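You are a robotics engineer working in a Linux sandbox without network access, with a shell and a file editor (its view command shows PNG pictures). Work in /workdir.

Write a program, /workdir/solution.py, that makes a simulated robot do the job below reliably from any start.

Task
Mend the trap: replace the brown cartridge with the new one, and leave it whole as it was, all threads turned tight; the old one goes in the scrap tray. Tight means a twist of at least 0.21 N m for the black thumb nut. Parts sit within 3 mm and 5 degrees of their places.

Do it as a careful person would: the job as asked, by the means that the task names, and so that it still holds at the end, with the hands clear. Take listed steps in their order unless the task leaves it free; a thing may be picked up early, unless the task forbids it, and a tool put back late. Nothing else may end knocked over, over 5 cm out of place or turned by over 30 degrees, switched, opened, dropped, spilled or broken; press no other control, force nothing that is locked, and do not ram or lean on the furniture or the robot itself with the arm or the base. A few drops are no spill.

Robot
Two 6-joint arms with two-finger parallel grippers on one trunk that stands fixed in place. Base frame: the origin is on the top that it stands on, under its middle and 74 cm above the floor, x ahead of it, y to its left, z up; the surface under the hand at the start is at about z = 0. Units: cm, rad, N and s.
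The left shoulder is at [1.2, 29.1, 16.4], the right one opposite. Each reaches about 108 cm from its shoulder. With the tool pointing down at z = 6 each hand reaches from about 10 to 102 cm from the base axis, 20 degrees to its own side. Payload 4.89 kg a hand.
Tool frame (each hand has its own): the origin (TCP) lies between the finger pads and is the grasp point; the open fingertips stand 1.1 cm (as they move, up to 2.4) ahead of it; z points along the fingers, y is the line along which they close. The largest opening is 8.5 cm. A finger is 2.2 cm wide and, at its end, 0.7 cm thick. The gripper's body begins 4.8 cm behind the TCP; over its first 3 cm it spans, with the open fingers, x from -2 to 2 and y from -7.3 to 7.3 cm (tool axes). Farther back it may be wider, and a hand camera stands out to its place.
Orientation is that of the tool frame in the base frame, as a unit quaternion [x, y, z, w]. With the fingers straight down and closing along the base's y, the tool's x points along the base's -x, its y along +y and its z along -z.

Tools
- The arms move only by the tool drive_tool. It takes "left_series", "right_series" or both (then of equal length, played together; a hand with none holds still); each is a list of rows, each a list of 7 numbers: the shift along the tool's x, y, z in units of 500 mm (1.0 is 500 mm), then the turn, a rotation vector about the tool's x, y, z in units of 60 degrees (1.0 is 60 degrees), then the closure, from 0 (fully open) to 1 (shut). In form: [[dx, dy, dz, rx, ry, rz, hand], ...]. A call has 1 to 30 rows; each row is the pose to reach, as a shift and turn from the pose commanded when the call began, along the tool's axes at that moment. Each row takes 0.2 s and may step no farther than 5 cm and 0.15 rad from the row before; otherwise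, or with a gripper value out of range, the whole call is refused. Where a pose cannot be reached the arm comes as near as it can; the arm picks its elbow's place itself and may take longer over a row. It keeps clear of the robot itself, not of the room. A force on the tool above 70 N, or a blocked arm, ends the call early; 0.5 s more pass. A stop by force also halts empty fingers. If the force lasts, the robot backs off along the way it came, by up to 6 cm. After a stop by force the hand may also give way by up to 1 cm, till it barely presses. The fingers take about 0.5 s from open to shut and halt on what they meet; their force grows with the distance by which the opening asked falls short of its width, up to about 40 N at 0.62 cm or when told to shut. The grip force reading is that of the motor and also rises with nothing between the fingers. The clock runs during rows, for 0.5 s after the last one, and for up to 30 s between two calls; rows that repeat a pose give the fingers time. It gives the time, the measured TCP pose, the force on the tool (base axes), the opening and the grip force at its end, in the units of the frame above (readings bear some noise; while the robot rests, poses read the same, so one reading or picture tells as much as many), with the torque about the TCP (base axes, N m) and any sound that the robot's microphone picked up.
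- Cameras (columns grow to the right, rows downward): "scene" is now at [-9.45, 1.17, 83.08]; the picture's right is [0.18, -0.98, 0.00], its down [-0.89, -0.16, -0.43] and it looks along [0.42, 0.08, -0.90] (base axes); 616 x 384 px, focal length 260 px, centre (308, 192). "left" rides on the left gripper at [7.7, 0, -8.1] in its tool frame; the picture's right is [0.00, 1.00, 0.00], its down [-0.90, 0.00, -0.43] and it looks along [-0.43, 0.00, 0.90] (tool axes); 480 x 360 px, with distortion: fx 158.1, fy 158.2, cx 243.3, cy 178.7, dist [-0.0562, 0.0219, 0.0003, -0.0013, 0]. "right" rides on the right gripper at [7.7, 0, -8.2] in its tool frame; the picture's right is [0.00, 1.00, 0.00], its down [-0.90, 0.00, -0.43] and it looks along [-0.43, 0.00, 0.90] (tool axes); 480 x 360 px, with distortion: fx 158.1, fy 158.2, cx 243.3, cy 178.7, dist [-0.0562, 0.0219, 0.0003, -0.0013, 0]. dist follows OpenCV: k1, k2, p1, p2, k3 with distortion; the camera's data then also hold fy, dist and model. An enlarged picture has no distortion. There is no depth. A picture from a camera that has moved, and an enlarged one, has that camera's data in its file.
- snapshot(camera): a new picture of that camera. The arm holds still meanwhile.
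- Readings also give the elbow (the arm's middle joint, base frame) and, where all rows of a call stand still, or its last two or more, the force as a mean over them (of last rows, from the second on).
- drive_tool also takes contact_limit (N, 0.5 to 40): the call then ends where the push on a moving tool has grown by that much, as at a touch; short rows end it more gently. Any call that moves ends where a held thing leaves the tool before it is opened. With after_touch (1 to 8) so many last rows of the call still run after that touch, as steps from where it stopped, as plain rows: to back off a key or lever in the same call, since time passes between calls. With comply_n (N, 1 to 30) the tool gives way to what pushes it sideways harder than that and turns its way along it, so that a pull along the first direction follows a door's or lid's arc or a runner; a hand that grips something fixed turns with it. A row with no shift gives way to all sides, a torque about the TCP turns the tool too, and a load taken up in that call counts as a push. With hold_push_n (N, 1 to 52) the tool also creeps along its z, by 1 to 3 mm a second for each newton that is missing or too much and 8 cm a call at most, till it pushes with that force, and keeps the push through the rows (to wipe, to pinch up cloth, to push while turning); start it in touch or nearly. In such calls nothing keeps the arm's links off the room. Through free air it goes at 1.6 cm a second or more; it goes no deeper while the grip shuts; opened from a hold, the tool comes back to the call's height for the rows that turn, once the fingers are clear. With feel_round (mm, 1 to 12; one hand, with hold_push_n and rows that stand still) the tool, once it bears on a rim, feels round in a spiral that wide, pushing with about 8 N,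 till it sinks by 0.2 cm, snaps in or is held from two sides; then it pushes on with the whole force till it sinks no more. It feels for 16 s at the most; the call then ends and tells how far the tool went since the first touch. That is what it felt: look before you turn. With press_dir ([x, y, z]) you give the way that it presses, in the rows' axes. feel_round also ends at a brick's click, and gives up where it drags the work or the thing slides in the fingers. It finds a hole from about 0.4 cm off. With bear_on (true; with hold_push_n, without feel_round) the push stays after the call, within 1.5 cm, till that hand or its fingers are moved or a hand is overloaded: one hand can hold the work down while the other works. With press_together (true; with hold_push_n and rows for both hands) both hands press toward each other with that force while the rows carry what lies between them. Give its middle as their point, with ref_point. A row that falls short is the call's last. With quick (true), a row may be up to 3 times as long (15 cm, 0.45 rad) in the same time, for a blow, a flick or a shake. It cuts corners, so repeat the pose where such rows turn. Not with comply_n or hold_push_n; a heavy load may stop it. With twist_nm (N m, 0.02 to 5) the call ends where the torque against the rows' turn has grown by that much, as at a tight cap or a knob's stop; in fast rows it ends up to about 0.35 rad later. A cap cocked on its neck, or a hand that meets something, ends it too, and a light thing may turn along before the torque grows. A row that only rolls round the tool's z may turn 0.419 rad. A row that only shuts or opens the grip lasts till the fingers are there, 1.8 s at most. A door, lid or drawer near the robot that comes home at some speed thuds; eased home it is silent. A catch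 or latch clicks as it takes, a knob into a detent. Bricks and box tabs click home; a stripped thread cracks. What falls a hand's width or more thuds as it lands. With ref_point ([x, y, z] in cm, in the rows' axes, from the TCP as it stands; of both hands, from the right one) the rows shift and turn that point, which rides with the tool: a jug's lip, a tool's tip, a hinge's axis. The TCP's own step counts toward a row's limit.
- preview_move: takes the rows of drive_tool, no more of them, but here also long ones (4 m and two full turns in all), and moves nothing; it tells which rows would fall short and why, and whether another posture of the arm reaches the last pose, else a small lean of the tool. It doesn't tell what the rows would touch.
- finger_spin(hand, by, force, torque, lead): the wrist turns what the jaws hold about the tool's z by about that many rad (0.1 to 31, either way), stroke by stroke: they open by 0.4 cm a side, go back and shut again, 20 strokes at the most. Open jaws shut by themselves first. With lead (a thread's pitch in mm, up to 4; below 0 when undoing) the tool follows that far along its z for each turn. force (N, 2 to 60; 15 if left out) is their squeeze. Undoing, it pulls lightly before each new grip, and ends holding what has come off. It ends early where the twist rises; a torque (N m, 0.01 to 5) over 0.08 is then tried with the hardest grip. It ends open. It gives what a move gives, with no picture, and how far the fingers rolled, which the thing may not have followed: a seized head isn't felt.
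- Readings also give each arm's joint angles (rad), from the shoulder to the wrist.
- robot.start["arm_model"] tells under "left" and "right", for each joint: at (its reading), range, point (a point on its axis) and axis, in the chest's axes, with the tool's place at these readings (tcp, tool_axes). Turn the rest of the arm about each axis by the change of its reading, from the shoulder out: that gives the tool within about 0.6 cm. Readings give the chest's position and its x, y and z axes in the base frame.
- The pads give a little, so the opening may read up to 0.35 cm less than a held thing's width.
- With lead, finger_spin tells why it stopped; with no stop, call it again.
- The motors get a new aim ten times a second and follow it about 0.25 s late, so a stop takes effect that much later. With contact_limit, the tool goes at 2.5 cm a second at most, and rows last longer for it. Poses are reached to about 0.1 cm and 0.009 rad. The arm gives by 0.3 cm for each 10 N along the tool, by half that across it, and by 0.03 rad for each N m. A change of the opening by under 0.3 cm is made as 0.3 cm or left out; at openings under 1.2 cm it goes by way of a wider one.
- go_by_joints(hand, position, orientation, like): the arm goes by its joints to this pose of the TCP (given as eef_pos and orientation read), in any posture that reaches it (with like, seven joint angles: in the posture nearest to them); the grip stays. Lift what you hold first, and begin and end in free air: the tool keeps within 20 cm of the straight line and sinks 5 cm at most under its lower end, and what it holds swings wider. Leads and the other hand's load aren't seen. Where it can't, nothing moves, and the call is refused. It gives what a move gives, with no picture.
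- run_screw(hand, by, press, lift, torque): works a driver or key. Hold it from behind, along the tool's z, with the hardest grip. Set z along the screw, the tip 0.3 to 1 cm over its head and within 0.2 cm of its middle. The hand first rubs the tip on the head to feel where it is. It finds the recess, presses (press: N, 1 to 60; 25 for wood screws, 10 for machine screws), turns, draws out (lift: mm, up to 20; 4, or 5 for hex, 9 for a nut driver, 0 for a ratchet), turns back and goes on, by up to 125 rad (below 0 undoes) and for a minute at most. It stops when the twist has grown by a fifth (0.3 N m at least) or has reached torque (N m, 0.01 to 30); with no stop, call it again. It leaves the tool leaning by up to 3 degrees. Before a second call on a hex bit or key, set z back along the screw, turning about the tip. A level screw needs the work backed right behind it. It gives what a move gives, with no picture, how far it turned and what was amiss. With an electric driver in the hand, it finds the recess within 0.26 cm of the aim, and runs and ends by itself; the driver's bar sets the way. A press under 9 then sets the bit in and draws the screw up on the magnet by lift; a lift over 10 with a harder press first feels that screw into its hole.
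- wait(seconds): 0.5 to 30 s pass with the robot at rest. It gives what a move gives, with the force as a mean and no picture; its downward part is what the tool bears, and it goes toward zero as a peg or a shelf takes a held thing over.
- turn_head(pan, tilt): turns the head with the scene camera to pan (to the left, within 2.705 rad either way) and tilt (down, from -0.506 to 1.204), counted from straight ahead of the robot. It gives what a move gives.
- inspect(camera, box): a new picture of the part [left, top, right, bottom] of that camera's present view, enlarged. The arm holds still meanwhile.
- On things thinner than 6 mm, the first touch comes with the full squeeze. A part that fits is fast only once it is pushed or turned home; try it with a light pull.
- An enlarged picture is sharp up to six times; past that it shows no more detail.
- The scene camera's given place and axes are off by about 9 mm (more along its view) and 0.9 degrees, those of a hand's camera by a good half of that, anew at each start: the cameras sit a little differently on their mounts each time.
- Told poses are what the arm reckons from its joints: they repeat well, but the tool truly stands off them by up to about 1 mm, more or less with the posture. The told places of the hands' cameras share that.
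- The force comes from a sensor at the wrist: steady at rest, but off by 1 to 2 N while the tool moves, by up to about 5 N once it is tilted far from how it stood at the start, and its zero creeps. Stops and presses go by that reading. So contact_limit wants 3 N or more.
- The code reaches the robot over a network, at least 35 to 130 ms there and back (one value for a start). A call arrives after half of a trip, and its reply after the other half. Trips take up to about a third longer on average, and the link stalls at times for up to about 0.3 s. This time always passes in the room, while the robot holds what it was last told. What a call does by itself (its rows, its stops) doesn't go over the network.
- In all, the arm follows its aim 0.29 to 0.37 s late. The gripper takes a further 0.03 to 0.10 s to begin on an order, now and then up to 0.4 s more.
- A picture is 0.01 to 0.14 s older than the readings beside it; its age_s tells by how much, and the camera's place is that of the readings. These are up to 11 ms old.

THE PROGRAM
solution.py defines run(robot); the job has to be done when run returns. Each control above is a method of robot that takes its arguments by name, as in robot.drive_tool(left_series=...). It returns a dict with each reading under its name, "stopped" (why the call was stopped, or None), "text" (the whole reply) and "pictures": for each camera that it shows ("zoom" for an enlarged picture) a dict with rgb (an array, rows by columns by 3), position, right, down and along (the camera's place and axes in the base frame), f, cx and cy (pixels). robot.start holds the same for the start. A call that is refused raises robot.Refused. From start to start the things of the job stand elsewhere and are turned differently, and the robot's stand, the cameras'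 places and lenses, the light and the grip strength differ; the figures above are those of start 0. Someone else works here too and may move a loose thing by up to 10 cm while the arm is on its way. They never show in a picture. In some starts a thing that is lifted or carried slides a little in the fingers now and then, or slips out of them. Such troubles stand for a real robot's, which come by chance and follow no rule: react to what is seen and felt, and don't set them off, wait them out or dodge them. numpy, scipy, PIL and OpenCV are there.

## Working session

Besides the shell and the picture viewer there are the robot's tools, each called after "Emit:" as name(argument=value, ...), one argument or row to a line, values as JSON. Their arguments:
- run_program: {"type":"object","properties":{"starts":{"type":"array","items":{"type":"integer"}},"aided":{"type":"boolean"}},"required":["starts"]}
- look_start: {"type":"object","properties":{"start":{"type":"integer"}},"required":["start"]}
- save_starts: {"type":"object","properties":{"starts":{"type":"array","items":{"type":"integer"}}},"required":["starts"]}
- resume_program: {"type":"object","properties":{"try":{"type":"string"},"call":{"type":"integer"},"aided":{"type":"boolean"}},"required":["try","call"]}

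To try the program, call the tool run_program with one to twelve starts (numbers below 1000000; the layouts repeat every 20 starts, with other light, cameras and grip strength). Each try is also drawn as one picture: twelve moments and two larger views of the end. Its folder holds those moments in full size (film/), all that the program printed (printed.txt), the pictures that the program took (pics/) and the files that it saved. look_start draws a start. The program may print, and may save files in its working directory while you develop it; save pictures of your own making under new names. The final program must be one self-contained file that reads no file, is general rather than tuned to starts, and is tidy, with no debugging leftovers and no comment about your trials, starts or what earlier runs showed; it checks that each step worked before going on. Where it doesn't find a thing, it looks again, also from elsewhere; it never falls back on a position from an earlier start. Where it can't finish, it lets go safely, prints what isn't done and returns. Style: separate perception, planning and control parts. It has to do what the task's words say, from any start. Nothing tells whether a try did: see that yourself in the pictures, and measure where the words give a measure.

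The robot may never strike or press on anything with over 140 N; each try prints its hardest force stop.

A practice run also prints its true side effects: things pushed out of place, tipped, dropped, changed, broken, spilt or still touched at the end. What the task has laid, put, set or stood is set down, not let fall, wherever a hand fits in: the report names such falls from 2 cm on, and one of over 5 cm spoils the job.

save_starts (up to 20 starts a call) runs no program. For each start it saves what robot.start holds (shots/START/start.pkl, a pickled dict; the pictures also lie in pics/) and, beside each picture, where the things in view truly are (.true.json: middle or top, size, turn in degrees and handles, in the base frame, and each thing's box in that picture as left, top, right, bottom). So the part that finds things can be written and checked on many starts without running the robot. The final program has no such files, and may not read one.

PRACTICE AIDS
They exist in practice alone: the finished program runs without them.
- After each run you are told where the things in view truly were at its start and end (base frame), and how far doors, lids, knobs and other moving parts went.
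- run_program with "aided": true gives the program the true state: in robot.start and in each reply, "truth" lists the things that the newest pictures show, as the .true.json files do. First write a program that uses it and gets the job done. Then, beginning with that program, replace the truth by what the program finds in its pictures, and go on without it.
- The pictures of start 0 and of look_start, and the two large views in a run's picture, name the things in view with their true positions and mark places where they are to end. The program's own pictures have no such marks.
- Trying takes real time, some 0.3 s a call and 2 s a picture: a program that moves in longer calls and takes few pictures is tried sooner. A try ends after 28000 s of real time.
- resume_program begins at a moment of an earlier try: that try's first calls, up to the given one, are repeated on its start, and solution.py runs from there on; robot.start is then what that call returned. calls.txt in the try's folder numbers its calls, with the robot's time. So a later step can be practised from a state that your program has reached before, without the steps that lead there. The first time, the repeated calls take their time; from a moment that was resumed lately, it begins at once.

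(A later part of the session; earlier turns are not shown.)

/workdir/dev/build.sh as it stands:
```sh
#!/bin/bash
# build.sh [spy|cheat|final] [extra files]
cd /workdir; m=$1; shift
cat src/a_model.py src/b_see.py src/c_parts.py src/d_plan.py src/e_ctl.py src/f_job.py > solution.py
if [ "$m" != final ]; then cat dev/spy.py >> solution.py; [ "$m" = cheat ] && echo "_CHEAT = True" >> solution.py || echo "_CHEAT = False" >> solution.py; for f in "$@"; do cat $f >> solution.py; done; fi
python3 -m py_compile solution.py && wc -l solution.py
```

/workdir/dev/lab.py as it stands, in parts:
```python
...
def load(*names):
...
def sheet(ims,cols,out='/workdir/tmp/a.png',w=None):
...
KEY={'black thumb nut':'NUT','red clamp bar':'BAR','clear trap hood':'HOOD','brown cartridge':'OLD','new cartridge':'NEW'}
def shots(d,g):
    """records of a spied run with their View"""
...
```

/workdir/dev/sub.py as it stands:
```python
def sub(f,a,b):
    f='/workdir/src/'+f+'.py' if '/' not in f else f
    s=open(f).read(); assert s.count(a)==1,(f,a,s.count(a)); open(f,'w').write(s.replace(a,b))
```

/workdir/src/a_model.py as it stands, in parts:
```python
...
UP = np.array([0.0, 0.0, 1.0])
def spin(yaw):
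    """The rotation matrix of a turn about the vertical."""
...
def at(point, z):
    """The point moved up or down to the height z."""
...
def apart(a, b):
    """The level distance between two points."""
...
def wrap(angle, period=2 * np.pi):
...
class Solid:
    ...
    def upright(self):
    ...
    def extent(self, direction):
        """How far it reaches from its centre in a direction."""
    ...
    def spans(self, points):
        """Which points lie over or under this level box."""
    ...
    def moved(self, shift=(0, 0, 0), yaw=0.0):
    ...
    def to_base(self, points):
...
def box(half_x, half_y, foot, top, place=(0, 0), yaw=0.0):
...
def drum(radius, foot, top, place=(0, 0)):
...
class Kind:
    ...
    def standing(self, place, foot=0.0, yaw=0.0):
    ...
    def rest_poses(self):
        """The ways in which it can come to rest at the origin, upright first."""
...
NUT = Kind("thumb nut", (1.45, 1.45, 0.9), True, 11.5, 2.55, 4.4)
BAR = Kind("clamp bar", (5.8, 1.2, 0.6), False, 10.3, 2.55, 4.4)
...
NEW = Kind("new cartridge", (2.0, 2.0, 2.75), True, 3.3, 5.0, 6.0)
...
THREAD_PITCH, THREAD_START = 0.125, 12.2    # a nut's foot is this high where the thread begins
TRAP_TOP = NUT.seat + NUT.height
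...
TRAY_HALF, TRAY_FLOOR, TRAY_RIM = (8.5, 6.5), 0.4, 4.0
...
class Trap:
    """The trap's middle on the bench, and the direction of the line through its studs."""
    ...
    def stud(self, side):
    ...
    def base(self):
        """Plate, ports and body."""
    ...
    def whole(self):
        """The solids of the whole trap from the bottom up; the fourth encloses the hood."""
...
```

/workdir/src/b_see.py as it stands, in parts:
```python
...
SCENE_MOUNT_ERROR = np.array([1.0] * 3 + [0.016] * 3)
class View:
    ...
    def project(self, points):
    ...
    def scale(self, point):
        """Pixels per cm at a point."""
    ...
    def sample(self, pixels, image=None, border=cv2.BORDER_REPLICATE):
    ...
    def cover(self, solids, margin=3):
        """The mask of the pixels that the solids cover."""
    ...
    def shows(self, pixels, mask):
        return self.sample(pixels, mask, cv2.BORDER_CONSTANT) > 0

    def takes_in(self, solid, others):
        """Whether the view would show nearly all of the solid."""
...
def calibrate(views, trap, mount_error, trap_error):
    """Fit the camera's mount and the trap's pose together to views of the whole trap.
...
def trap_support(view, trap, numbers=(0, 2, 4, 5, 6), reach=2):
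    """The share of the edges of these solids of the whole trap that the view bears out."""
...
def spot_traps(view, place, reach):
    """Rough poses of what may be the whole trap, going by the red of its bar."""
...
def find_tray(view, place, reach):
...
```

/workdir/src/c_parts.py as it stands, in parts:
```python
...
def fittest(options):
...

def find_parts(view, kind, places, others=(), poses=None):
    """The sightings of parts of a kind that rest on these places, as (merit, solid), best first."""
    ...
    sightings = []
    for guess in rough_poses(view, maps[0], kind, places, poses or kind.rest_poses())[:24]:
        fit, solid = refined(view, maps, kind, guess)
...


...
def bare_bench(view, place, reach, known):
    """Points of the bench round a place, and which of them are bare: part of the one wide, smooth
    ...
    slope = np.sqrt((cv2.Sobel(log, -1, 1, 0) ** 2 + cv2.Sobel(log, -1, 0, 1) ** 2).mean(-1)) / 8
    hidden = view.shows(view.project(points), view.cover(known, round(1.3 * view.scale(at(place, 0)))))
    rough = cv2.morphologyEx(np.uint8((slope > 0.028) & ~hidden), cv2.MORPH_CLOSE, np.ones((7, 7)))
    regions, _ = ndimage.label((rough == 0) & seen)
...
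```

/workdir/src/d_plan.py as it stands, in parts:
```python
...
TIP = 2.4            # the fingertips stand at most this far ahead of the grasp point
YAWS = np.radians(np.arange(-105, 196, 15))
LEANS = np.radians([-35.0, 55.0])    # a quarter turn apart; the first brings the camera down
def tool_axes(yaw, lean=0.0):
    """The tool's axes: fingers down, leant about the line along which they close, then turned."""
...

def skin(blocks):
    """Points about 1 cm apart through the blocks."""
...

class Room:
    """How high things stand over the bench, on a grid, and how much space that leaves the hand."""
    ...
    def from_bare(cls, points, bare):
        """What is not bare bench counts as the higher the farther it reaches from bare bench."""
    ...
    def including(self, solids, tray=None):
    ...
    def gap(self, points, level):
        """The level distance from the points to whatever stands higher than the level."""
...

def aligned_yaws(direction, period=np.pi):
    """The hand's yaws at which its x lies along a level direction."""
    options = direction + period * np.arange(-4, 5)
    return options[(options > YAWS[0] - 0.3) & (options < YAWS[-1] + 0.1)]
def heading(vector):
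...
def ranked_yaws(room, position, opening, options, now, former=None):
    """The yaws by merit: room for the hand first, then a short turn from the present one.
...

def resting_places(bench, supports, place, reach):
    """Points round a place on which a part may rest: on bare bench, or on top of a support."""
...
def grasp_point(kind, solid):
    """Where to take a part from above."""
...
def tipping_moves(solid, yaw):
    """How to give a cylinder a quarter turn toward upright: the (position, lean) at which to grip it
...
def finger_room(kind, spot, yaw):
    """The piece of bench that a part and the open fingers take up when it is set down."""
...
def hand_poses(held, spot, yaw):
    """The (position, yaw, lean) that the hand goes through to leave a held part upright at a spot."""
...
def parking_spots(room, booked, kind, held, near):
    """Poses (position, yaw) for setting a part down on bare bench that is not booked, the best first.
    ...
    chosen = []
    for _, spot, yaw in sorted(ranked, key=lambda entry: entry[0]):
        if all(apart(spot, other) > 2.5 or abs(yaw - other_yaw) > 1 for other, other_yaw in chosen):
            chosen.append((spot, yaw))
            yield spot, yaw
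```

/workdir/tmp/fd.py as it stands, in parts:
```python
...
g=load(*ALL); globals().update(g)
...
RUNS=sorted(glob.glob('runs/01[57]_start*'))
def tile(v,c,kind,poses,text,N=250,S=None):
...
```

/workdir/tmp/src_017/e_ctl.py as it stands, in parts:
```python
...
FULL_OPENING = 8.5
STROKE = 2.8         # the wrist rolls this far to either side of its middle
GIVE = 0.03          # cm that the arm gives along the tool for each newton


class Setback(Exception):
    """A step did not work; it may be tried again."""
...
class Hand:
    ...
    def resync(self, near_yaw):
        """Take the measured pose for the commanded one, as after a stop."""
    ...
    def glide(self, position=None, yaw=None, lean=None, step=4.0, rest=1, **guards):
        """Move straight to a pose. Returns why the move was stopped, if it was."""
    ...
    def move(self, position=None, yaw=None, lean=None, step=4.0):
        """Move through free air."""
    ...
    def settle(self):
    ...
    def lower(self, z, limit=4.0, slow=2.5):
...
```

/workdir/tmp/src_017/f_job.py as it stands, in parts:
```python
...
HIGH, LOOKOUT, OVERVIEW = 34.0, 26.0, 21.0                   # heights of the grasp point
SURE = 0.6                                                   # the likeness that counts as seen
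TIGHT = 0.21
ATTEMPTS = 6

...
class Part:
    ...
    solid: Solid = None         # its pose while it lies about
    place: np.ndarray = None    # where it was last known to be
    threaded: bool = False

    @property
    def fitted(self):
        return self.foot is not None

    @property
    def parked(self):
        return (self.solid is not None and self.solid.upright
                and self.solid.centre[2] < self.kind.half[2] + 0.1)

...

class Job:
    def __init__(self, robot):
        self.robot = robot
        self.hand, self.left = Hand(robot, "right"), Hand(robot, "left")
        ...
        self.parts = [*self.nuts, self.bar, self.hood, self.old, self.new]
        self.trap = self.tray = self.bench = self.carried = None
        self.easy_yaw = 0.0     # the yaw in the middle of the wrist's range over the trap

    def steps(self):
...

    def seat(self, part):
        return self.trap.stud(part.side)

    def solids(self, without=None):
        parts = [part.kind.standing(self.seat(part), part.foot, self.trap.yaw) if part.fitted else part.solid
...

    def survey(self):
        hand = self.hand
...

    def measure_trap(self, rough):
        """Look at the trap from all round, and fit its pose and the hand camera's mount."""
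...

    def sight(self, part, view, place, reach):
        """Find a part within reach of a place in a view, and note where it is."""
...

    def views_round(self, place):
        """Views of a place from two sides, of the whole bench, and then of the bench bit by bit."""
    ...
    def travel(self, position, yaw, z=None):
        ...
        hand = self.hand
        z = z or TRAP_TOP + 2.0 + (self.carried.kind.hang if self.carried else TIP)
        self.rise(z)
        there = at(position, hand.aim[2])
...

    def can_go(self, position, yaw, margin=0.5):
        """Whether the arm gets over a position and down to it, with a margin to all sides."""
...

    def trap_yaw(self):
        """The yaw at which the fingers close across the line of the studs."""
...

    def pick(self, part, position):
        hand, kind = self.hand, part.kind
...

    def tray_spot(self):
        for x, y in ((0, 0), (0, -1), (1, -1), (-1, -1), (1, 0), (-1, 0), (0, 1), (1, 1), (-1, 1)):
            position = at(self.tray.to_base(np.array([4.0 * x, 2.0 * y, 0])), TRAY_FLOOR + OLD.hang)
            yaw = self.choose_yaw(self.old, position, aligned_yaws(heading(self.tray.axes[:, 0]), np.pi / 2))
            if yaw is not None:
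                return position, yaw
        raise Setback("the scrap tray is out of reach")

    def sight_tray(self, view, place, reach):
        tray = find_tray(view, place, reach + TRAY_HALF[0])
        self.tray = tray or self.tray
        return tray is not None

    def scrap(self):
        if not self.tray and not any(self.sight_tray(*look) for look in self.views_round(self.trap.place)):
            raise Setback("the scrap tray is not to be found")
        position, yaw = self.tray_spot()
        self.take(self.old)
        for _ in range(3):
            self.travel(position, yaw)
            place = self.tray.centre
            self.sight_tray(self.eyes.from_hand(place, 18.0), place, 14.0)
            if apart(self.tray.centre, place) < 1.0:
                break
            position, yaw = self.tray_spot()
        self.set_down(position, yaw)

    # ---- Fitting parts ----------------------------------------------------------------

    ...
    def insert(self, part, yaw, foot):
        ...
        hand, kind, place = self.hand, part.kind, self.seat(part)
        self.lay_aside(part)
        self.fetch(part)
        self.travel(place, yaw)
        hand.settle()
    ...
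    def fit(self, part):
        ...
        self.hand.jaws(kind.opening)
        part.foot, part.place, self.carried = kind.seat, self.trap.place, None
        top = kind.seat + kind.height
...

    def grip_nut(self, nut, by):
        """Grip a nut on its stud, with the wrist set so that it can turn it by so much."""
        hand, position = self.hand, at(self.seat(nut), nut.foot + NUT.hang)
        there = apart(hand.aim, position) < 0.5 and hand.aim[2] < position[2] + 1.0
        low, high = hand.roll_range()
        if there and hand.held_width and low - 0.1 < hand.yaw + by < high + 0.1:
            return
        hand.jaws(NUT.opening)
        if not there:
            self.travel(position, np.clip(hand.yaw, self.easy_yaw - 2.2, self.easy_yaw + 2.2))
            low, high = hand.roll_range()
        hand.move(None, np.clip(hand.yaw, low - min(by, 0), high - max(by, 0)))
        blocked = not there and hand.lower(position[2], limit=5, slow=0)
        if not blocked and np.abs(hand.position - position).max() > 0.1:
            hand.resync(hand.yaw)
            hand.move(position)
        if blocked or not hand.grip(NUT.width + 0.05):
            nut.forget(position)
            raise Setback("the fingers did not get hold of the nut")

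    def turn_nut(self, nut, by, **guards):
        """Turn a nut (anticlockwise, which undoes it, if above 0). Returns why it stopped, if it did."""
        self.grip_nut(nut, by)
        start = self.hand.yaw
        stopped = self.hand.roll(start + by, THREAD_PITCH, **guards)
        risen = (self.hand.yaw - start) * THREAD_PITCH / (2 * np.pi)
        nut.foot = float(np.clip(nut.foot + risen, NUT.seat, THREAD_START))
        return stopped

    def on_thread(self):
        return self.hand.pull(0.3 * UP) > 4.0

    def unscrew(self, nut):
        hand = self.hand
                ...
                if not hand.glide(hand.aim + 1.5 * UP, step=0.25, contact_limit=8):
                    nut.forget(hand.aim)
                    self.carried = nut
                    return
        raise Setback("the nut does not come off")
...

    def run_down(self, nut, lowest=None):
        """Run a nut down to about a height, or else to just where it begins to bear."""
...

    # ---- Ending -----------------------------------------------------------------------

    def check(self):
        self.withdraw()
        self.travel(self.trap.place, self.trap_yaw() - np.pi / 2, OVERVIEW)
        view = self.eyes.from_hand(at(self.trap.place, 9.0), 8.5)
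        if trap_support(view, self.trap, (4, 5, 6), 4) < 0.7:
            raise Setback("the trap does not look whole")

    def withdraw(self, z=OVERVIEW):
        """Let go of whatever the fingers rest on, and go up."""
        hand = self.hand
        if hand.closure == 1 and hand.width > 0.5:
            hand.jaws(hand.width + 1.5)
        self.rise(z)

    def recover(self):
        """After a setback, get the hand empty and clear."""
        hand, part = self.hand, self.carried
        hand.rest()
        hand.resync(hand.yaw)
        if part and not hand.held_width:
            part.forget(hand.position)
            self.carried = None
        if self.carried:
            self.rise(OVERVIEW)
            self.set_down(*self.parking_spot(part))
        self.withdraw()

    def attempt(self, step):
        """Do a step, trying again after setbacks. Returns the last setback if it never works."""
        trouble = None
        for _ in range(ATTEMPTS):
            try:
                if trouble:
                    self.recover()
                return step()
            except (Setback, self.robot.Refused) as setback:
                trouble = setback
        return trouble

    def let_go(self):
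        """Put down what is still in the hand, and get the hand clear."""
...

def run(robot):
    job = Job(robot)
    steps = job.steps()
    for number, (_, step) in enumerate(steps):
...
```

```bash
cd /workdir && python3 - <<'E'
import sys; sys.path.insert(0,'dev')
from sub import sub
sub('d_plan','''def skin(blocks):''','''def wrist_joints(position, axes):
    """The middles of the right wrist's three housings, which reach out toward the shoulder."""
    outer = position - 24.2 * axes[:, 2]
    across = spin(heading(outer - SHOULDER))[:, 1]
    inward = np.cross(across, axes[:, 2])
    inner = outer + 10.0 * inward / np.linalg.norm(inward)
    return outer, inner, inner - 12.7 * across


def skin(blocks):''')
sub('d_plan','''YAWS = np.radians(''','''SHOULDER, WRIST_RADIUS = np.array([1.2, -29.1, 16.4]), 5.5
YAWS = np.radians(''')
sub('d_plan','''

def aligned_yaws(''','''
    def lets_lean(self, position, yaw, lean):
        """Whether the wrist, which comes down as the hand leans, stays clear."""
        return all(joint[2] > WRIST_RADIUS + 4 and self.gap(joint, np.floor(joint[2] - WRIST_RADIUS)) > WRIST_RADIUS
                   for joint in wrist_joints(position, tool_axes(yaw, lean)))


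def aligned_yaws(''')
sub('d_plan','''    for _, spot, yaw in sorted(ranked, key=lambda entry: entry[0]):
        if all(apart(spot, other) > 2.5 or abs(yaw - other_yaw) > 1 for other, other_yaw in chosen):
            chosen.append((spot, yaw))
            yield spot, yaw
''','''    for _, spot, yaw in sorted(ranked, key=lambda entry: entry[0]):
        if (all(apart(spot, other) > 2.5 or abs(yaw - other_yaw) > 1 for other, other_yaw in chosen)
                and all(room.lets_lean(*pose) for pose in hand_poses(held, spot, yaw)[1:])):
            chosen.append((spot, yaw))
            yield spot, yaw
''')
s=open('src/f_job.py').read()
def rep(a,b,new):
    global s
    i=s.index(a); j=s.index(b,i); s=s[:i]+new+s[j:]
s=s.replace('SURE = 0.6                                                   # the likeness that counts as seen','SURE = 0.42                                                  # the merit of a sighting that counts')
rep('    place: np.ndarray = None ','\n\nclass Job:','''    held: Solid = None          # its pose about the grasp point, at yaw 0, while it is in the hand
    place: np.ndarray = None    # where it was last known to be
    yaw: float = None           # the hand's yaw when it last held the part
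    threaded: bool = False

    @property
    def fitted(self):
        return self.foot is not None

    @property
    def parked(self):
        return self.solid is not None and self.solid.upright and self.solid.foot < 0.1

    def forget(self, place):
        self.foot = self.solid = self.held = self.yaw = None
        self.place, self.threaded = place, False
''')
s=s.replace('''        self.trap = self.tray = self.bench = self.carried = None
''','''        self.trap = self.tray = self.bench = None
''')
rep('    def seat(self, part):','    def solids(','''    @property
    def carried(self):
        return next((part for part in self.parts if part.held is not None), None)

    def seat(self, part):
        return self.trap.stud(part.side)

''')
rep('    def survey(self):','    def measure_trap','''    def supports(self):
        """The level tops, besides the bench, on which a fallen part may have come to rest."""
        floor = [box(*TRAY_HALF, 0.0, TRAY_FLOOR, self.tray.centre, heading(self.tray.axes[:, 0]))] if self.tray else []
        return floor + self.trap.base()

    def survey(self):
        hand = self.hand
        self.left.move(at(self.left.aim, max(self.left.aim[2], HIGH)), 0.0)
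        self.left.move(LEFT_REST, 0.0)
        hand.move(at(hand.aim, max(hand.aim[2], HIGH)), 0.0)
        for pan, tilt in ((0.0, 1.15), (0.5, 1.0), (-0.5, 1.0)):
            if apart(hand.aim, RIGHT_ASIDE) > 10:
                hand.move(RIGHT_ASIDE, 0.0)
            self.eyes.turn_head(pan, tilt)
            centre = spin(pan) @ WORKPLACE
            scene = self.eyes.from_head(centre, 0.66 * WORK_REACH)
            rough = [calibrate([scene], trap, np.full(6, 1e-5), [0.8, 0.8, 0.1])[1:]
                     for trap in spot_traps(scene, centre, WORK_REACH)]
            rough = [trap for trap, share in sorted(rough, key=lambda entry: -entry[1]) if share > 0.8]
            if any(self.measure_trap(trap) for trap in rough[:2]):
                break
        else:
            raise Setback("the trap is not in sight")
        for part in self.parts:
            part.place = self.seat(part)
        self.eyes.scene_mount = calibrate([scene], self.trap, SCENE_MOUNT_ERROR, [1e-4] * 3)[0]
        self.tray = find_tray(scene, centre, WORK_REACH) or self.tray
        glimpse = self.sighting(self.new, scene, self.trap.place, WORK_REACH, NEW.rest_poses()[:1])
        self.new.place = self.trap.place if glimpse is None else glimpse.centre
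        if not self.search(self.new):
            raise Setback("the new cartridge is not to be found")
        known = self.solids() + ([self.tray] if self.tray else [])
        self.bench = Room.from_bare(*bare_bench(scene, centre, WORK_REACH, known))

''')
rep('    def sight(self, part, view','    def views_round','''    def sighting(self, part, view, place, reach, poses=None):
        """The pose in which a view shows a part within reach of a place, or None."""
        places = resting_places(self.bench, self.supports(), place, reach)
        others = self.solids(part)
        taken = [solid.centre for solid in others[len(self.trap.base()):]]
        for merit, solid in find_parts(view, part.kind, places, others, poses):
            if merit > SURE and all(apart(solid.centre, centre) > 1.5 for centre in taken):
                return solid
        return None

    def sight(self, part, view, place, reach):
        """Note where a part is if a view shows it, best just at the place. Returns whether it does."""
        solid = self.sighting(part, view, place, 1.5)
        if solid is None and reach > 1.5:
            solid = self.sighting(part, view, place, reach)
        if solid is not None:
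            part.solid, part.place = solid, solid.centre
        return solid is not None

    def refresh(self, view):
        """Note in passing whether any part that lies about has been moved."""
        for part in self.parts:
            known = part.solid
            if known is not None and view.takes_in(known, self.solids(part)):
                if self.sight(part, view, known.centre, 12.0) and apart(part.place, known.centre) < 0.8:
                    part.solid = known

''')
s=s.replace('''        z = z or TRAP_TOP + 2.0 + (self.carried.kind.hang if self.carried else TIP)
''','''        z = z or TRAP_TOP + 2.0 + (-self.carried.held.foot if self.carried else TIP)
''')
rep('    def can_go(','    def trap_yaw','''    def can_go(self, position, yaw, margin=0.5, then=()):
        """Whether the arm gets over a position and down to it, with a margin to all sides, and then
        to some more poses."""
        hand = self.hand
        top = max(hand.aim[2], OVERVIEW, position[2])
        stops = [at(position, z) for z in np.linspace(top, position[2], 5)]
        stops += [at(position, z) + margin * spin(angle)[:, 0]
                  for z in ((top + position[2]) / 2, position[2]) for angle in np.radians([0, 90, 180, 270])]
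        return hand.reaches([(at(hand.aim, top), hand.yaw, 0.0), *((stop, yaw, 0.0) for stop in stops), *then])

    def choose_yaw(self, part, position, options):
        ranked = ranked_yaws(self.room(part), position, part.kind.opening, options, self.hand.yaw, part.yaw)
        return next((yaw for yaw in ranked[:12] if self.can_go(position, yaw)), None)

''')
rep('    def pick(self, part, position):','    def tray_spot','''    def pick(self, part, solid):
        """Come down on a part from just above it, and grip it."""
        hand, position = self.hand, grasp_point(part.kind, solid)
        hand.move(at(position, hand.aim[2]))
        hand.settle()
        part.forget(position)
        if hand.lower(position[2], limit=5, slow=0) or not hand.grip(2 * solid.extent(hand.aim_axes[:, 1])):
            raise Setback(f"the fingers did not get hold of the {part.kind.name}")
        part.held = part.kind.standing((0, 0), -part.kind.hang) if solid.upright else solid.moved(-position, -hand.yaw)

    def lift_off(self, part):
        hand, kind = self.hand, part.kind
        self.travel(self.trap.place, self.trap_yaw())
        hand.jaws(FULL_OPENING)
        self.pick(part, kind.standing(self.trap.place, part.foot, self.trap.yaw))
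        if hand.glide(hand.aim + 3.0 * UP, step=0.5, contact_limit=20):
            raise Setback(f"the {kind.name} sticks")

    def fetch(self, part):
        """Take a part that lies about, looking again on the way in case it has been moved."""
        hand, kind = self.hand, part.kind
        hand.jaws(kind.opening)
        for _ in range(5):
            place, axis = part.solid.centre, part.solid.length_axis
            yaw = self.choose_yaw(part, grasp_point(kind, part.solid), YAWS if axis is None else aligned_yaws(heading(axis)))
            if yaw is None:
                break
            self.travel(place, yaw, OVERVIEW)
            view = self.eyes.from_hand(place, 14.0)
            self.refresh(view)
            if not self.sight(part, view, place, 12.0):
                break
            if apart(part.place, place) > 1.0:
                continue
            hand.move(at(part.place, hand.aim[2]))
            if hand.lower(part.solid.top + 6.0, slow=0):
                break
            if not self.sight(part, self.eyes.from_hand(part.place, max(kind.half) + 3.0), part.place, 1.5):
                continue
            axis = part.solid.length_axis
            askew = 0.0 if axis is None else wrap(heading(axis) - hand.yaw, np.pi)
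            if abs(askew) < 0.3:
                if askew:
                    hand.move(None, hand.yaw + askew)
                return self.pick(part, part.solid)
        part.forget(part.place)
        raise Setback(f"the hand cannot get at the {kind.name}")

    def release(self, position, yaw):
        """Lower the carried part until it rests, and let go of it."""
        hand, part = self.hand, self.carried
        self.travel(position, yaw)
        hand.lower(position[2] - 0.8)
        if hand.position[2] > position[2] + 1.5:
            raise Setback(f"something lies where the {part.kind.name} should go")
        hand.jaws(part.kind.opening)
        part.solid = part.held.moved(at(hand.aim, position[2]), hand.yaw)
        part.held, part.place, part.yaw = None, part.solid.centre, hand.yaw

    def tip(self, part):
        """Give the cylinder between the open fingers a quarter turn, by gripping it aslant."""
        hand = self.hand
        (grip, first), (rest, second), lift, tipped = tipping_moves(part.solid, hand.yaw)
        part.forget(part.place)
        hand.move(at(hand.aim, max(hand.aim[2], grip[2]) + 1.0))
        hand.move(at(grip, hand.aim[2]), lean=first)
        if hand.lower(grip[2], limit=5) or not hand.grip(part.kind.width):
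            raise Setback(f"the fingers did not get hold of the {part.kind.name}")
        hand.move(grip + lift * UP, step=1.0)
        hand.move(rest + lift * UP, lean=second)
        hand.lower(rest[2] - 0.8, limit=3)
        hand.jaws(part.kind.opening)
        part.solid = tipped

    def knock_flat(self, part):
        """Push the bar between the open fingers, which stands on its narrow side, over on its face."""
        hand = self.hand
        hand.jaws(6.5)
        hand.move(at(hand.aim, TIP + 1.6), step=0.5)
        hand.glide(hand.aim + 4.0 * hand.aim_axes[:, 1], step=0.3, contact_limit=8)
        part.solid = BAR.standing(part.place + 1.8 * hand.aim_axes[:, 1], 0.0, hand.yaw)
        part.place = part.solid.centre

    def set_down(self, position, yaw):
        """Leave the carried part standing upright on the bench."""
        part = self.carried
        self.release(position, yaw)
        while not part.solid.upright:
            (self.tip if part.kind.round else self.knock_flat)(part)
        self.withdraw(part.solid.top + TIP + 2)

    def parking_spot(self, part):
        """Where to set a part down, leaving room for those that are yet to come off the trap."""
        room = self.room(part).including([self.tray] if self.tray else [])
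        booked = [drum(4.5, 0.0, 1.0, self.new.place)] if self.new.solid is not None else []
        later = [other for other in (self.hood, self.bar) if other.fitted and self.old.fitted]
        for other in [other for other in later if other is not part] + [part]:
            kind = other.kind
            held = other.held or kind.standing((0, 0), -kind.hang)
            spots = islice(parking_spots(room, booked, kind, held, self.trap.place), 60)
            spot = next((spot for spot in spots if self.can_go(*spot, 1.5, hand_poses(held, *spot))), None)
            booked += [finger_room(kind, *spot)] if spot else []
        if spot is None:
            raise Setback(f"there is no room for the {part.kind.name}")
        return spot

    def lay_aside(self, part):
        """Bring a part from wherever it is to stand on a free spot of the bench."""
        self.locate(part)
        if part.fitted:
            self.travel(self.seat(part), self.trap_yaw(), OVERVIEW)
            self.refresh(self.eyes.from_hand(self.trap.place, 22.0))
            spot = self.parking_spot(part)
            self.take(part)
            self.set_down(*spot)
        elif not part.parked:
            self.fetch(part)
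            self.set_down(*self.parking_spot(part))

    def take_upright(self, part):
        self.lay_aside(part)
        for _ in range(3):
            self.fetch(part)
            if part.held.upright:
                return
            self.set_down(*self.parking_spot(part))
        raise Setback(f"the {part.kind.name} does not stand up")

''')
rep('    def tray_spot','    # ---- Fitting parts','''    def tray_spot(self):
        for x, y in ((0, 0), (0, -1), (1, -1), (-1, -1), (1, 0), (-1, 0), (0, 1), (1, 1), (-1, 1)):
            position = at(self.tray.to_base(np.array([4.0 * x, 2.0 * y, 0])), TRAY_FLOOR - self.old.held.foot)
            yaw = self.choose_yaw(self.old, position, aligned_yaws(heading(self.tray.axes[:, 0]), np.pi / 2))
            if yaw is not None:
                return position, yaw
        raise Setback("the scrap tray is out of reach")

    def sight_tray(self, view, place, reach):
        tray = find_tray(view, place, reach + TRAY_HALF[0])
        self.tray = tray or self.tray
        return tray is not None

    def scrap(self):
        if not self.tray and not any(self.sight_tray(*look) for look in self.views_round(self.trap.place)):
            raise Setback("the scrap tray is not to be found")
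        self.take(self.old)
        for _ in range(3):
            position, yaw = self.tray_spot()
            self.travel(position, yaw)
            place = self.tray.centre
            self.sight_tray(self.eyes.from_hand(place, 18.0), place, 14.0)
            if apart(self.tray.centre, place) < 1.0:
                break
        self.release(position, yaw)
        self.withdraw(self.old.solid.top + TIP + 2)

''')
s=s.replace('''        self.lay_aside(part)
        self.fetch(part)
        self.travel(place, yaw)''','''        self.take_upright(part)
        self.travel(place, yaw)''')
s=s.replace("part.foot, part.place, self.carried = kind.seat, self.trap.place, None","part.foot, part.place, part.held = kind.seat, self.trap.place, None")
rep('    def grip_nut','    def on_thread','''    def grip_nut(self, nut, by):
        """Grip a nut on its stud, with the wrist set so that it can turn it by so much. Where that
        allows, the fingers go where they last were on it, so that the grip itself does not twist it."""
        hand, position = self.hand, at(self.seat(nut), nut.foot + NUT.hang)
        there = apart(hand.aim, position) < 0.5 and hand.aim[2] < position[2] + 1.0
        low, high = hand.roll_range()
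        if there and hand.held_width and low - 0.1 < hand.yaw + by < high + 0.1:
            return
        hand.jaws(NUT.opening)
        if not there:
            self.travel(position, np.clip(hand.yaw, self.easy_yaw - 2.2, self.easy_yaw + 2.2))
            low, high = hand.roll_range()
        yaw = stroke_start(hand.yaw, low - min(by, 0), high - max(by, 0), nut.yaw)
        if abs(yaw - hand.yaw) > 0.005:
            hand.move(None, yaw)
        blocked = not there and hand.lower(position[2], limit=5, slow=0)
        if not blocked and np.abs(hand.position - position).max() > 0.1:
            hand.resync(hand.yaw)
            hand.move(position)
        if blocked or not hand.grip(NUT.width + 0.05):
            nut.forget(position)
            raise Setback("the fingers did not get hold of the nut")

    def turn_nut(self, nut, by, **guards):
        """Turn a nut (anticlockwise, which undoes it, if above 0). Returns why it stopped, if it did."""
        self.grip_nut(nut, by)
        start = self.hand.yaw
        stopped = self.hand.roll(start + by, THREAD_PITCH, **guards)
        risen = (self.hand.yaw - start) * THREAD_PITCH / (2 * np.pi)
        nut.foot, nut.yaw = float(np.clip(nut.foot + risen, NUT.seat, THREAD_START)), self.hand.yaw
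        return stopped

''')
s=s.replace('''                    nut.forget(hand.aim)
                    self.carried = nut
''','''                    nut.forget(hand.aim)
                    nut.held = NUT.standing((0, 0), -NUT.hang)
''')
s=s.replace('''        self.carried = None
        for _ in range(3):
            nut.foot =''','''        nut.held = None
        for _ in range(3):
            nut.foot =''')
rep('    def run_down','    # ---- Ending','''    def run_down(self, nut):
        """Spin a nut down to a little above the bar."""
        while nut.foot > NUT.seat + 2.5 * THREAD_PITCH:
            if self.turn_nut(nut, -2 * STROKE, twist_nm=0.16):
                self.turn_nut(nut, SHORT_STROKE)
                return

    def snug(self, nut):
        """Turn a nut slowly until it begins to bear."""
        if not any(self.turn_nut(nut, -SHORT_STROKE, step=0.1, twist_nm=0.12) for _ in range(20)):
            nut.threaded = False
            raise Setback("the nut does not come to bear")

    def level(self):
        """Bring both nuts to just above the level bar. The bar rocks on the hood, so each nut's
        seat is felt while the other nut stands a like way above its own."""
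        first, second = self.nuts
        for nut in self.nuts:
            self.run_down(nut)
        for nut, back in ((second, SHORT_STROKE), (first, SHORT_STROKE), (second, 1.0)):
            self.snug(nut)
            self.turn_nut(nut, back)
        self.turn_nut(first, 1.0 - SHORT_STROKE, step=0.1, twist_nm=0.12)

    def fasten(self):
        """Turn the nuts tight by turns, a little at a time, so that they share the load."""
        for nut in self.nuts:
            self.start_nut(nut)
        self.level()
        for nut in self.nuts:
            self.hand.jaws(NUT.opening)
            if abs(self.height_at(self.seat(nut), TRAP_TOP) - TRAP_TOP) > 0.3:
                nut.forget(self.seat(nut))
                raise Setback("a nut is not down on the bar")
        for by in [0.3] + [0.17] * 12:
            if all([self.turn_nut(nut, -by, step=0.035, twist_nm=1.8 * TIGHT) for nut in self.nuts]):
                return
        raise Setback("the nuts do not get tight")

''')
rep('    def check(self):','\n\ndef run(robot)','''    def check(self):
        """Look whether the trap is whole and the brown cartridge still lies in the tray."""
        old = self.old
        self.withdraw()
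        self.travel(self.trap.place, self.trap_yaw() - np.pi / 2, OVERVIEW)
        if trap_support(self.eyes.from_hand(at(self.trap.place, 9.0), 8.5), self.trap, (4, 5, 6), 4) < 0.7:
            raise Setback("the trap does not look whole")
        for look in self.views_round(old.place):
            self.sight_tray(*look)
            if self.sight(old, *look):
                break
        else:
            raise Setback("the brown cartridge is not to be seen")
        if not self.tray.spans(old.place):
            self.scrap()

    def withdraw(self, z=OVERVIEW):
        """Let go of whatever the fingers rest on, go up and stand the hand upright."""
        hand = self.hand
        if hand.closure == 1 and hand.width > 0.5:
            hand.jaws(hand.width + 1.5)
        self.rise(z)
        if hand.lean:
            hand.move(lean=0.0)

    def recover(self):
        """After a setback, get the hand empty and clear."""
        hand, part = self.hand, self.carried
        hand.rest()
        hand.resync(hand.yaw)
        if part and not hand.held_width:
            part.forget(hand.position)
        elif part:
            self.rise(OVERVIEW)
            self.set_down(*self.parking_spot(part))
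        self.withdraw()

    def attempt(self, step):
        """Do a step, trying again after setbacks. Returns the last setback if it never works."""
        trouble = None
        for _ in range(ATTEMPTS):
            try:
                if trouble:
                    self.recover()
                step()
                return None
            except (Setback, self.robot.Refused) as setback:
                trouble = setback
        return trouble

    def put_down_here(self):
        """As a last resort, leave the carried part on whatever is under it."""
        part = self.carried
        if part:
            part.forget(self.hand.aim)
            self.hand.lower(TIP + 0.2)

    def let_go(self):
        """Put down what is still in the hand, and get the hand clear."""
        if self.carried and self.attempt(self.recover):
            self.attempt(self.put_down_here)
        self.attempt(lambda: self.withdraw(HIGH))
''')
s=s.replace('''TIGHT = 0.21
''','''TIGHT = 0.21                                                 # the twist that a nut has to bear
''')
open('src/f_job.py','w').write(s)
sub('e_ctl','''STROKE = 2.8         # the wrist rolls this far to either side of its middle
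''','''STROKE = 2.8         # the wrist rolls this far to either side of its middle
SHORT_STROKE = 2.4   # a turn that leaves half a turn of that range for choosing the grip
''')
sub('d_plan','''def resting_places(''','''def stroke_start(now, low, high, former):
    """The yaw within a range at which to grip: a whole number of half turns from the former grip
    if there is such a yaw, and otherwise the nearest to the present one."""
    options = [] if former is None else former + np.pi * np.arange(-3, 4)
    return float(min([yaw for yaw in options if low - 0.05 < yaw < high + 0.05],
                     key=lambda yaw: abs(yaw - now), default=np.clip(now, low, high)))


def resting_places(''')
E
grep -n "carried" src/f_job.py | head -30; dev/build.sh final
```

```text
71:    def carried(self):
213:        z = z or TRAP_TOP + 2.0 + (-self.carried.held.foot if self.carried else TIP)
218:            if (self.carried and apart(there, self.trap.place) < apart(hand.aim, self.trap.place)
318:        """Lower the carried part until it rests, and let go of it."""
319:        hand, part = self.hand, self.carried
353:        """Leave the carried part standing upright on the bench."""
354:        part = self.carried
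591:        hand, part = self.hand, self.carried
615:        """As a last resort, leave the carried part on whatever is under it."""
616:        part = self.carried
623:        if self.carried and self.attempt(self.recover):
1721 solution.py
```

```bash
cd /workdir && python3 - <<'E'
import sys; sys.path.insert(0,'dev')
from sub import sub
s=open('src/f_job.py').read()
def rep(a,b,new):
    global s
    i=s.index(a); j=s.index(b,i); s=s[:i]+new+s[j:]
rep('    def sighting(self','    def refresh','''    def sighting(self, part, view, place, reach):
        """The best (merit, pose) of a part within reach of a place in a view."""
        places = resting_places(self.bench, self.supports(), place, reach)
        poses = part.kind.rest_poses()[:None if self.bench else 1]      # at first all things stand
        others = self.solids(part)
        taken = [solid.centre for solid in others[len(self.trap.base()):]]
        return next((sighting for sighting in find_parts(view, part.kind, places, poses, others)
                     if all(apart(sighting[1].centre, centre) > 1.5 for centre in taken)), (0.0, None))

    def sight(self, part, view, place, reach):
        """Note where a part is if a view shows it within reach of a place. Returns whether it does."""
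        merit, solid = self.sighting(part, view, place, 1.5)
        if merit < PLAIN and reach > 1.5:
            merit, solid = fittest([(merit, solid), self.sighting(part, view, place, reach)])
        if merit > LIKELY:
            part.solid, part.place = solid, solid.centre
        return merit > LIKELY

''')
s=s.replace('SURE = 0.42                                                  # the merit of a sighting that counts','LIKELY, PLAIN = 0.42, 0.65      # the merit at which a sighting counts, and at which it is beyond doubt')
s=s.replace('''        glimpse = self.sighting(self.new, scene, self.trap.place, WORK_REACH, NEW.rest_poses()[:1])
        self.new.place = self.trap.place if glimpse is None else glimpse.centre
''','''        self.sight(self.new, scene, self.trap.place, WORK_REACH)
''')
s=s.replace('''        if hand.lower(position[2], limit=5, slow=0) or not hand.grip(2 * solid.extent(hand.aim_axes[:, 1])):
''','''        if hand.lower(position[2], limit=5, slow=0):
            hand.move(hand.aim + 0.2 * UP)
        if hand.aim[2] > position[2] + 0.8 or not hand.grip(2 * solid.extent(hand.aim_axes[:, 1])):
''')
s=s.replace("hand.lower(position[2] - 0.8)\n        if hand.position[2] > position[2] + 1.5","hand.lower(position[2] - 1.2)\n        if hand.position[2] > position[2] + 1.5")
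s=s.replace('''            if not self.sight(part, self.eyes.from_hand(part.place, max(kind.half) + 3.0), part.place, 1.5):
                continue
''','''            place = part.place
            close = self.eyes.from_hand(place, max(kind.half) + 3.0)
            if not self.sight(part, close, place, 1.5) or apart(part.place, place) > 1.0:
                continue
''')
open('src/f_job.py','w').write(s)
sub('c_parts','def find_parts(view, kind, places, others=(), poses=None):','def find_parts(view, kind, places, poses, others):')
sub('c_parts','poses or kind.rest_poses())','poses)')
E
cat > tmp/f5.py <<'E'
exec(open('tmp/fd.py').read())
import collections
rng=np.random.default_rng(int(sys.argv[1])); F=collections.defaultdict(list); T=collections.defaultdict(list); out=[]
for d in RUNS[int(sys.argv[1])::2]:
    R=shots(d,g); sc=R[0]['view'](); tr=[r['trap'] for r in R if r['trap']][0]; trap=Trap(at(tr,0),tr[2])
    calibrate([sc],trap,SCENE_MOUNT_ERROR,[1e-4]*3); tray=find_tray(sc,WORKPLACE,WORK_REACH)
    tn=[t for r in R for t in r['truth'] if t['name']=='new cartridge'][0]; new=NEW.standing(tn['centre'])
    sup=[box(*TRAY_HALF,0,TRAY_FLOOR,tray.centre,heading(tray.axes[:,0]))]+trap.base()
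    t0=time.time(); Q=find_parts(sc,NEW,resting_places(None,sup,trap.place,42),NEW.rest_poses()[:1],trap.whole()); T['scene'].append(time.time()-t0)
    print(d[5:],[(round(float(m),2),round(apart(s.centre,new.centre),1)) for m,s in Q[:2]],end=' ')
    bench=Room.from_bare(*bare_bench(sc,WORKPLACE,WORK_REACH,trap.whole()+[new,tray]))
    H=[r for r in R if r['camera']=='right' and r['trap'] and r['pos'][2]>20 and r['width']>4.2]
    for r in rng.permutation(H)[:2]:
        v=r['view'](); p=v.eye+v.axes[2]*(2-v.eye[2])/v.axes[2][2]
        for k in ('NUT','BAR','HOOD','OLD','NEW','NEW0'):
            kind=g[k[:3] if k=='NEW0' else k]; P=resting_places(None if k=='NEW0' else bench,sup,p,19)
            for t in r['truth']:
                if KEY.get(t['name'])==k[:3+(k=='HOOD')]: P=P[np.linalg.norm(P[:,:2]-t['centre'][:2],axis=1)>2*max(kind.half)+1]
            O=others(r,trap,None); t0=time.time(); Q=[q for q in find_parts(v,kind,P,kind.rest_poses()[:1 if k=='NEW0' else None],O) if all(apart(q[1].centre,o.centre)>1.5 for o in O[3:])]; T[k].append(time.time()-t0)
            F[k].append(Q[0][0] if Q else 0)
            if Q and Q[0][0]>0.36: out.append((Q[0][0],tile(v,Q[0][1].centre,kind,[Q[0][1]],f"{d[5:]} {r['n']} {k} {Q[0][0]:.2f}",N=200)))
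print()
for k in F: print(k,np.round(np.sort(F[k])[-5:],2),len(F[k]),round(np.mean(T[k]),1),'s')
print(np.mean(T['scene'])); sheet([i for m,i in sorted(out,key=lambda e:-e[0])[:12]],6,out=f'tmp/a{sys.argv[1]}.png')
E
rm -f tmp/a0.png tmp/a1.png; (OMP_NUM_THREADS=1 python3 tmp/f5.py 0 > tmp/o0.txt 2>&1 &  OMP_NUM_THREADS=1 python3 tmp/f5.py 1 > tmp/o1.txt 2>&1; wait); cat tmp/o0.txt tmp/o1.txt; python3 -c "
import cv2,sys; sys.path.insert(0,'dev'); from lab import *
sheet([cv2.imread(f)[:,:,::-1] for f in glob.glob('tmp/a[01].png')],1)"
```

```text
Traceback (most recent call last):
  File "/workdir/tmp/f5.py", line 9, in <module>
    t0=time.time(); Q=find_parts(sc,NEW,resting_places(None,sup,trap.place,42),NEW.rest_poses()[:1],trap.whole()); T['scene'].append(time.time()-t0)
                      ~~~~~~~~~~^^^^^^^^^^^^^^^^^^^^^^^^^^^^^^^^^^^^^^^^^^^^^^^^^^^^^^^^^^^^^^^^^^^^^^^^^^^^^^^^^
  File "c_parts", line 164, in find_parts
  File "b_see", line 62, in shows
  File "b_see", line 41, in sample
cv2.error: OpenCV(4.12.0) /io/opencv/modules/imgproc/src/imgwarp.cpp:1713: error: (-215:Assertion failed) dst.cols < SHRT_MAX && dst.rows < SHRT_MAX && src.cols < SHRT_MAX && src.rows < SHRT_MAX in function 'remap'

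Traceback (most recent call last):
  File "/workdir/tmp/f5.py", line 9, in <module>
    t0=time.time(); Q=find_parts(sc,NEW,resting_places(None,sup,trap.place,42),NEW.rest_poses()[:1],trap.whole()); T['scene'].append(time.time()-t0)
                      ~~~~~~~~~~^^^^^^^^^^^^^^^^^^^^^^^^^^^^^^^^^^^^^^^^^^^^^^^^^^^^^^^^^^^^^^^^^^^^^^^^^^^^^^^^^
  File "c_parts", line 164, in find_parts
  File "b_see", line 62, in shows
  File "b_see", line 41, in sample
cv2.error: OpenCV(4.12.0) /io/opencv/modules/imgproc/src/imgwarp.cpp:1713: error: (-215:Assertion failed) dst.cols < SHRT_MAX && dst.rows < SHRT_MAX && src.cols < SHRT_MAX && src.rows < SHRT_MAX in function 'remap'
```

View /workdir/tmp/a.png

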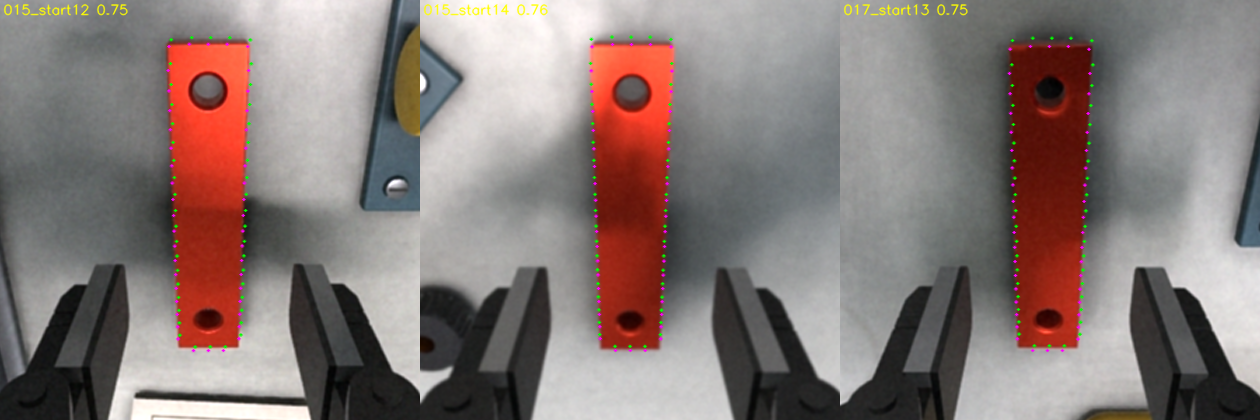

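```bash
cd /workdir && python3 - <<'E'
import sys; sys.path.insert(0,'dev')
from sub import sub
sub('b_see','''        return self.sample(pixels, mask, cv2.BORDER_CONSTANT) > 0
''','''        """Which pixels lie in the mask, whose border has to be clear."""
        columns, rows = np.moveaxis(np.clip(np.round(pixels), 0, np.array(mask.shape[::-1]) - 1).astype(int), -1, 0)
        return mask[rows, columns] > 0
''')
sub('c_parts','''    hidden = view.shows(view.project(points), view.cover(known, round(1.3 * view.scale(at(place, 0)))))
''','''    hidden = seen & view.shows(view.project(points), view.cover(known, round(1.3 * view.scale(at(place, 0)))))
''')
sub('b_see','''        """Which pixels lie in the mask, whose border has to be clear."""
''','''        """Which pixels lie in the mask; those outside the picture count as its border."""
''')
E
cat > tmp/two.sh <<'E'
rm -f tmp/a0.png tmp/a1.png tmp/a.png; (OMP_NUM_THREADS=1 python3 $1 0 > tmp/o0.txt 2>&1 &  OMP_NUM_THREADS=1 python3 $1 1 > tmp/o1.txt 2>&1; wait); cat tmp/o0.txt tmp/o1.txt; python3 -c "
import cv2,sys; sys.path.insert(0,'dev'); from lab import *
sheet([cv2.imread(f)[:,:,::-1] for f in glob.glob('tmp/a[01].png')],1)"
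E
bash tmp/two.sh tmp/f5.py
```

```text
015_start10 [(0.76, 0.0), (0.27, 16.1)] 015_start12 [(0.7, 0.1), (0.25, 13.3)] 015_start15 [(0.8, 0.0), (0.33, 46.8)] 015_start2 [(0.62, 0.2), (0.31, 38.6)] 015_start5 [(0.79, 0.2), (0.79, 0.2)] 015_start8 [(0.83, 0.1), (0.35, 42.2)] 017_start0 [(0.79, 0.1), (0.79, 0.1)] 017_start13 [(0.77, 0.0), (0.35, 15.5)] 017_start16 [(0.72, 0.1), (0.72, 0.1)] 017_start2 [(0.65, 0.1), (0.65, 0.1)] 017_start4 [(0.66, 0.0), (0.31, 19.6)] 017_start6 [(0.78, 0.0), (0.78, 0.0)] 
NUT [0.32 0.34 0.37 0.4  0.48] 20 0.9 s
BAR [0. 0. 0. 0. 0.] 20 1.1 s
HOOD [0.34 0.36 0.38 0.41 0.41] 20 1.5 s
OLD [0.01 0.24 0.28 0.28 0.3 ] 20 1.0 s
NEW [0.33 0.33 0.36 0.39 0.42] 20 1.1 s
NEW0 [0.21 0.26 0.26 0.32 0.36] 20 0.2 s
0.4924781719843547
015_start11 [(0.69, 0.0), (0.69, 0.0)] 015_start14 [(0.67, 0.1), (0.31, 15.5)] 015_start17 [(0.79, 0.2), (0.33, 42.7)] 015_start3 [(0.74, 0.1), (0.32, 43.5)] 015_start6 [(0.77, 0.0), (0.77, 0.0)] 015_start9 [(0.8, 0.1), (0.33, 48.4)] 017_start1 [(0.81, 0.1), (0.81, 0.1)] 017_start14 [(0.71, 0.1), (0.32, 15.4)] 017_start19 [(0.64, 0.1), (0.37, 14.6)] 017_start3 [(0.76, 0.1), (0.32, 38.3)] 017_start5 [(0.79, 0.2), (0.79, 0.2)] 017_start7 [(0.42, 0.0), (0.23, 12.2)] 
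NUT [0.35 0.39 0.4  0.4  0.52] 22 0.9 s
BAR [0. 0. 0. 0. 0.] 22 1.3 s
HOOD [0.36 0.37 0.39 0.42 0.46] 22 1.5 s
OLD [0.   0.02 0.03 0.28 0.31] 22 1.0 s
NEW [0.33 0.36 0.45 0.46 0.46] 22 1.1 s
NEW0 [0.29 0.3  0.3  0.32 0.33] 22 0.2 s
0.5168987313906351
```

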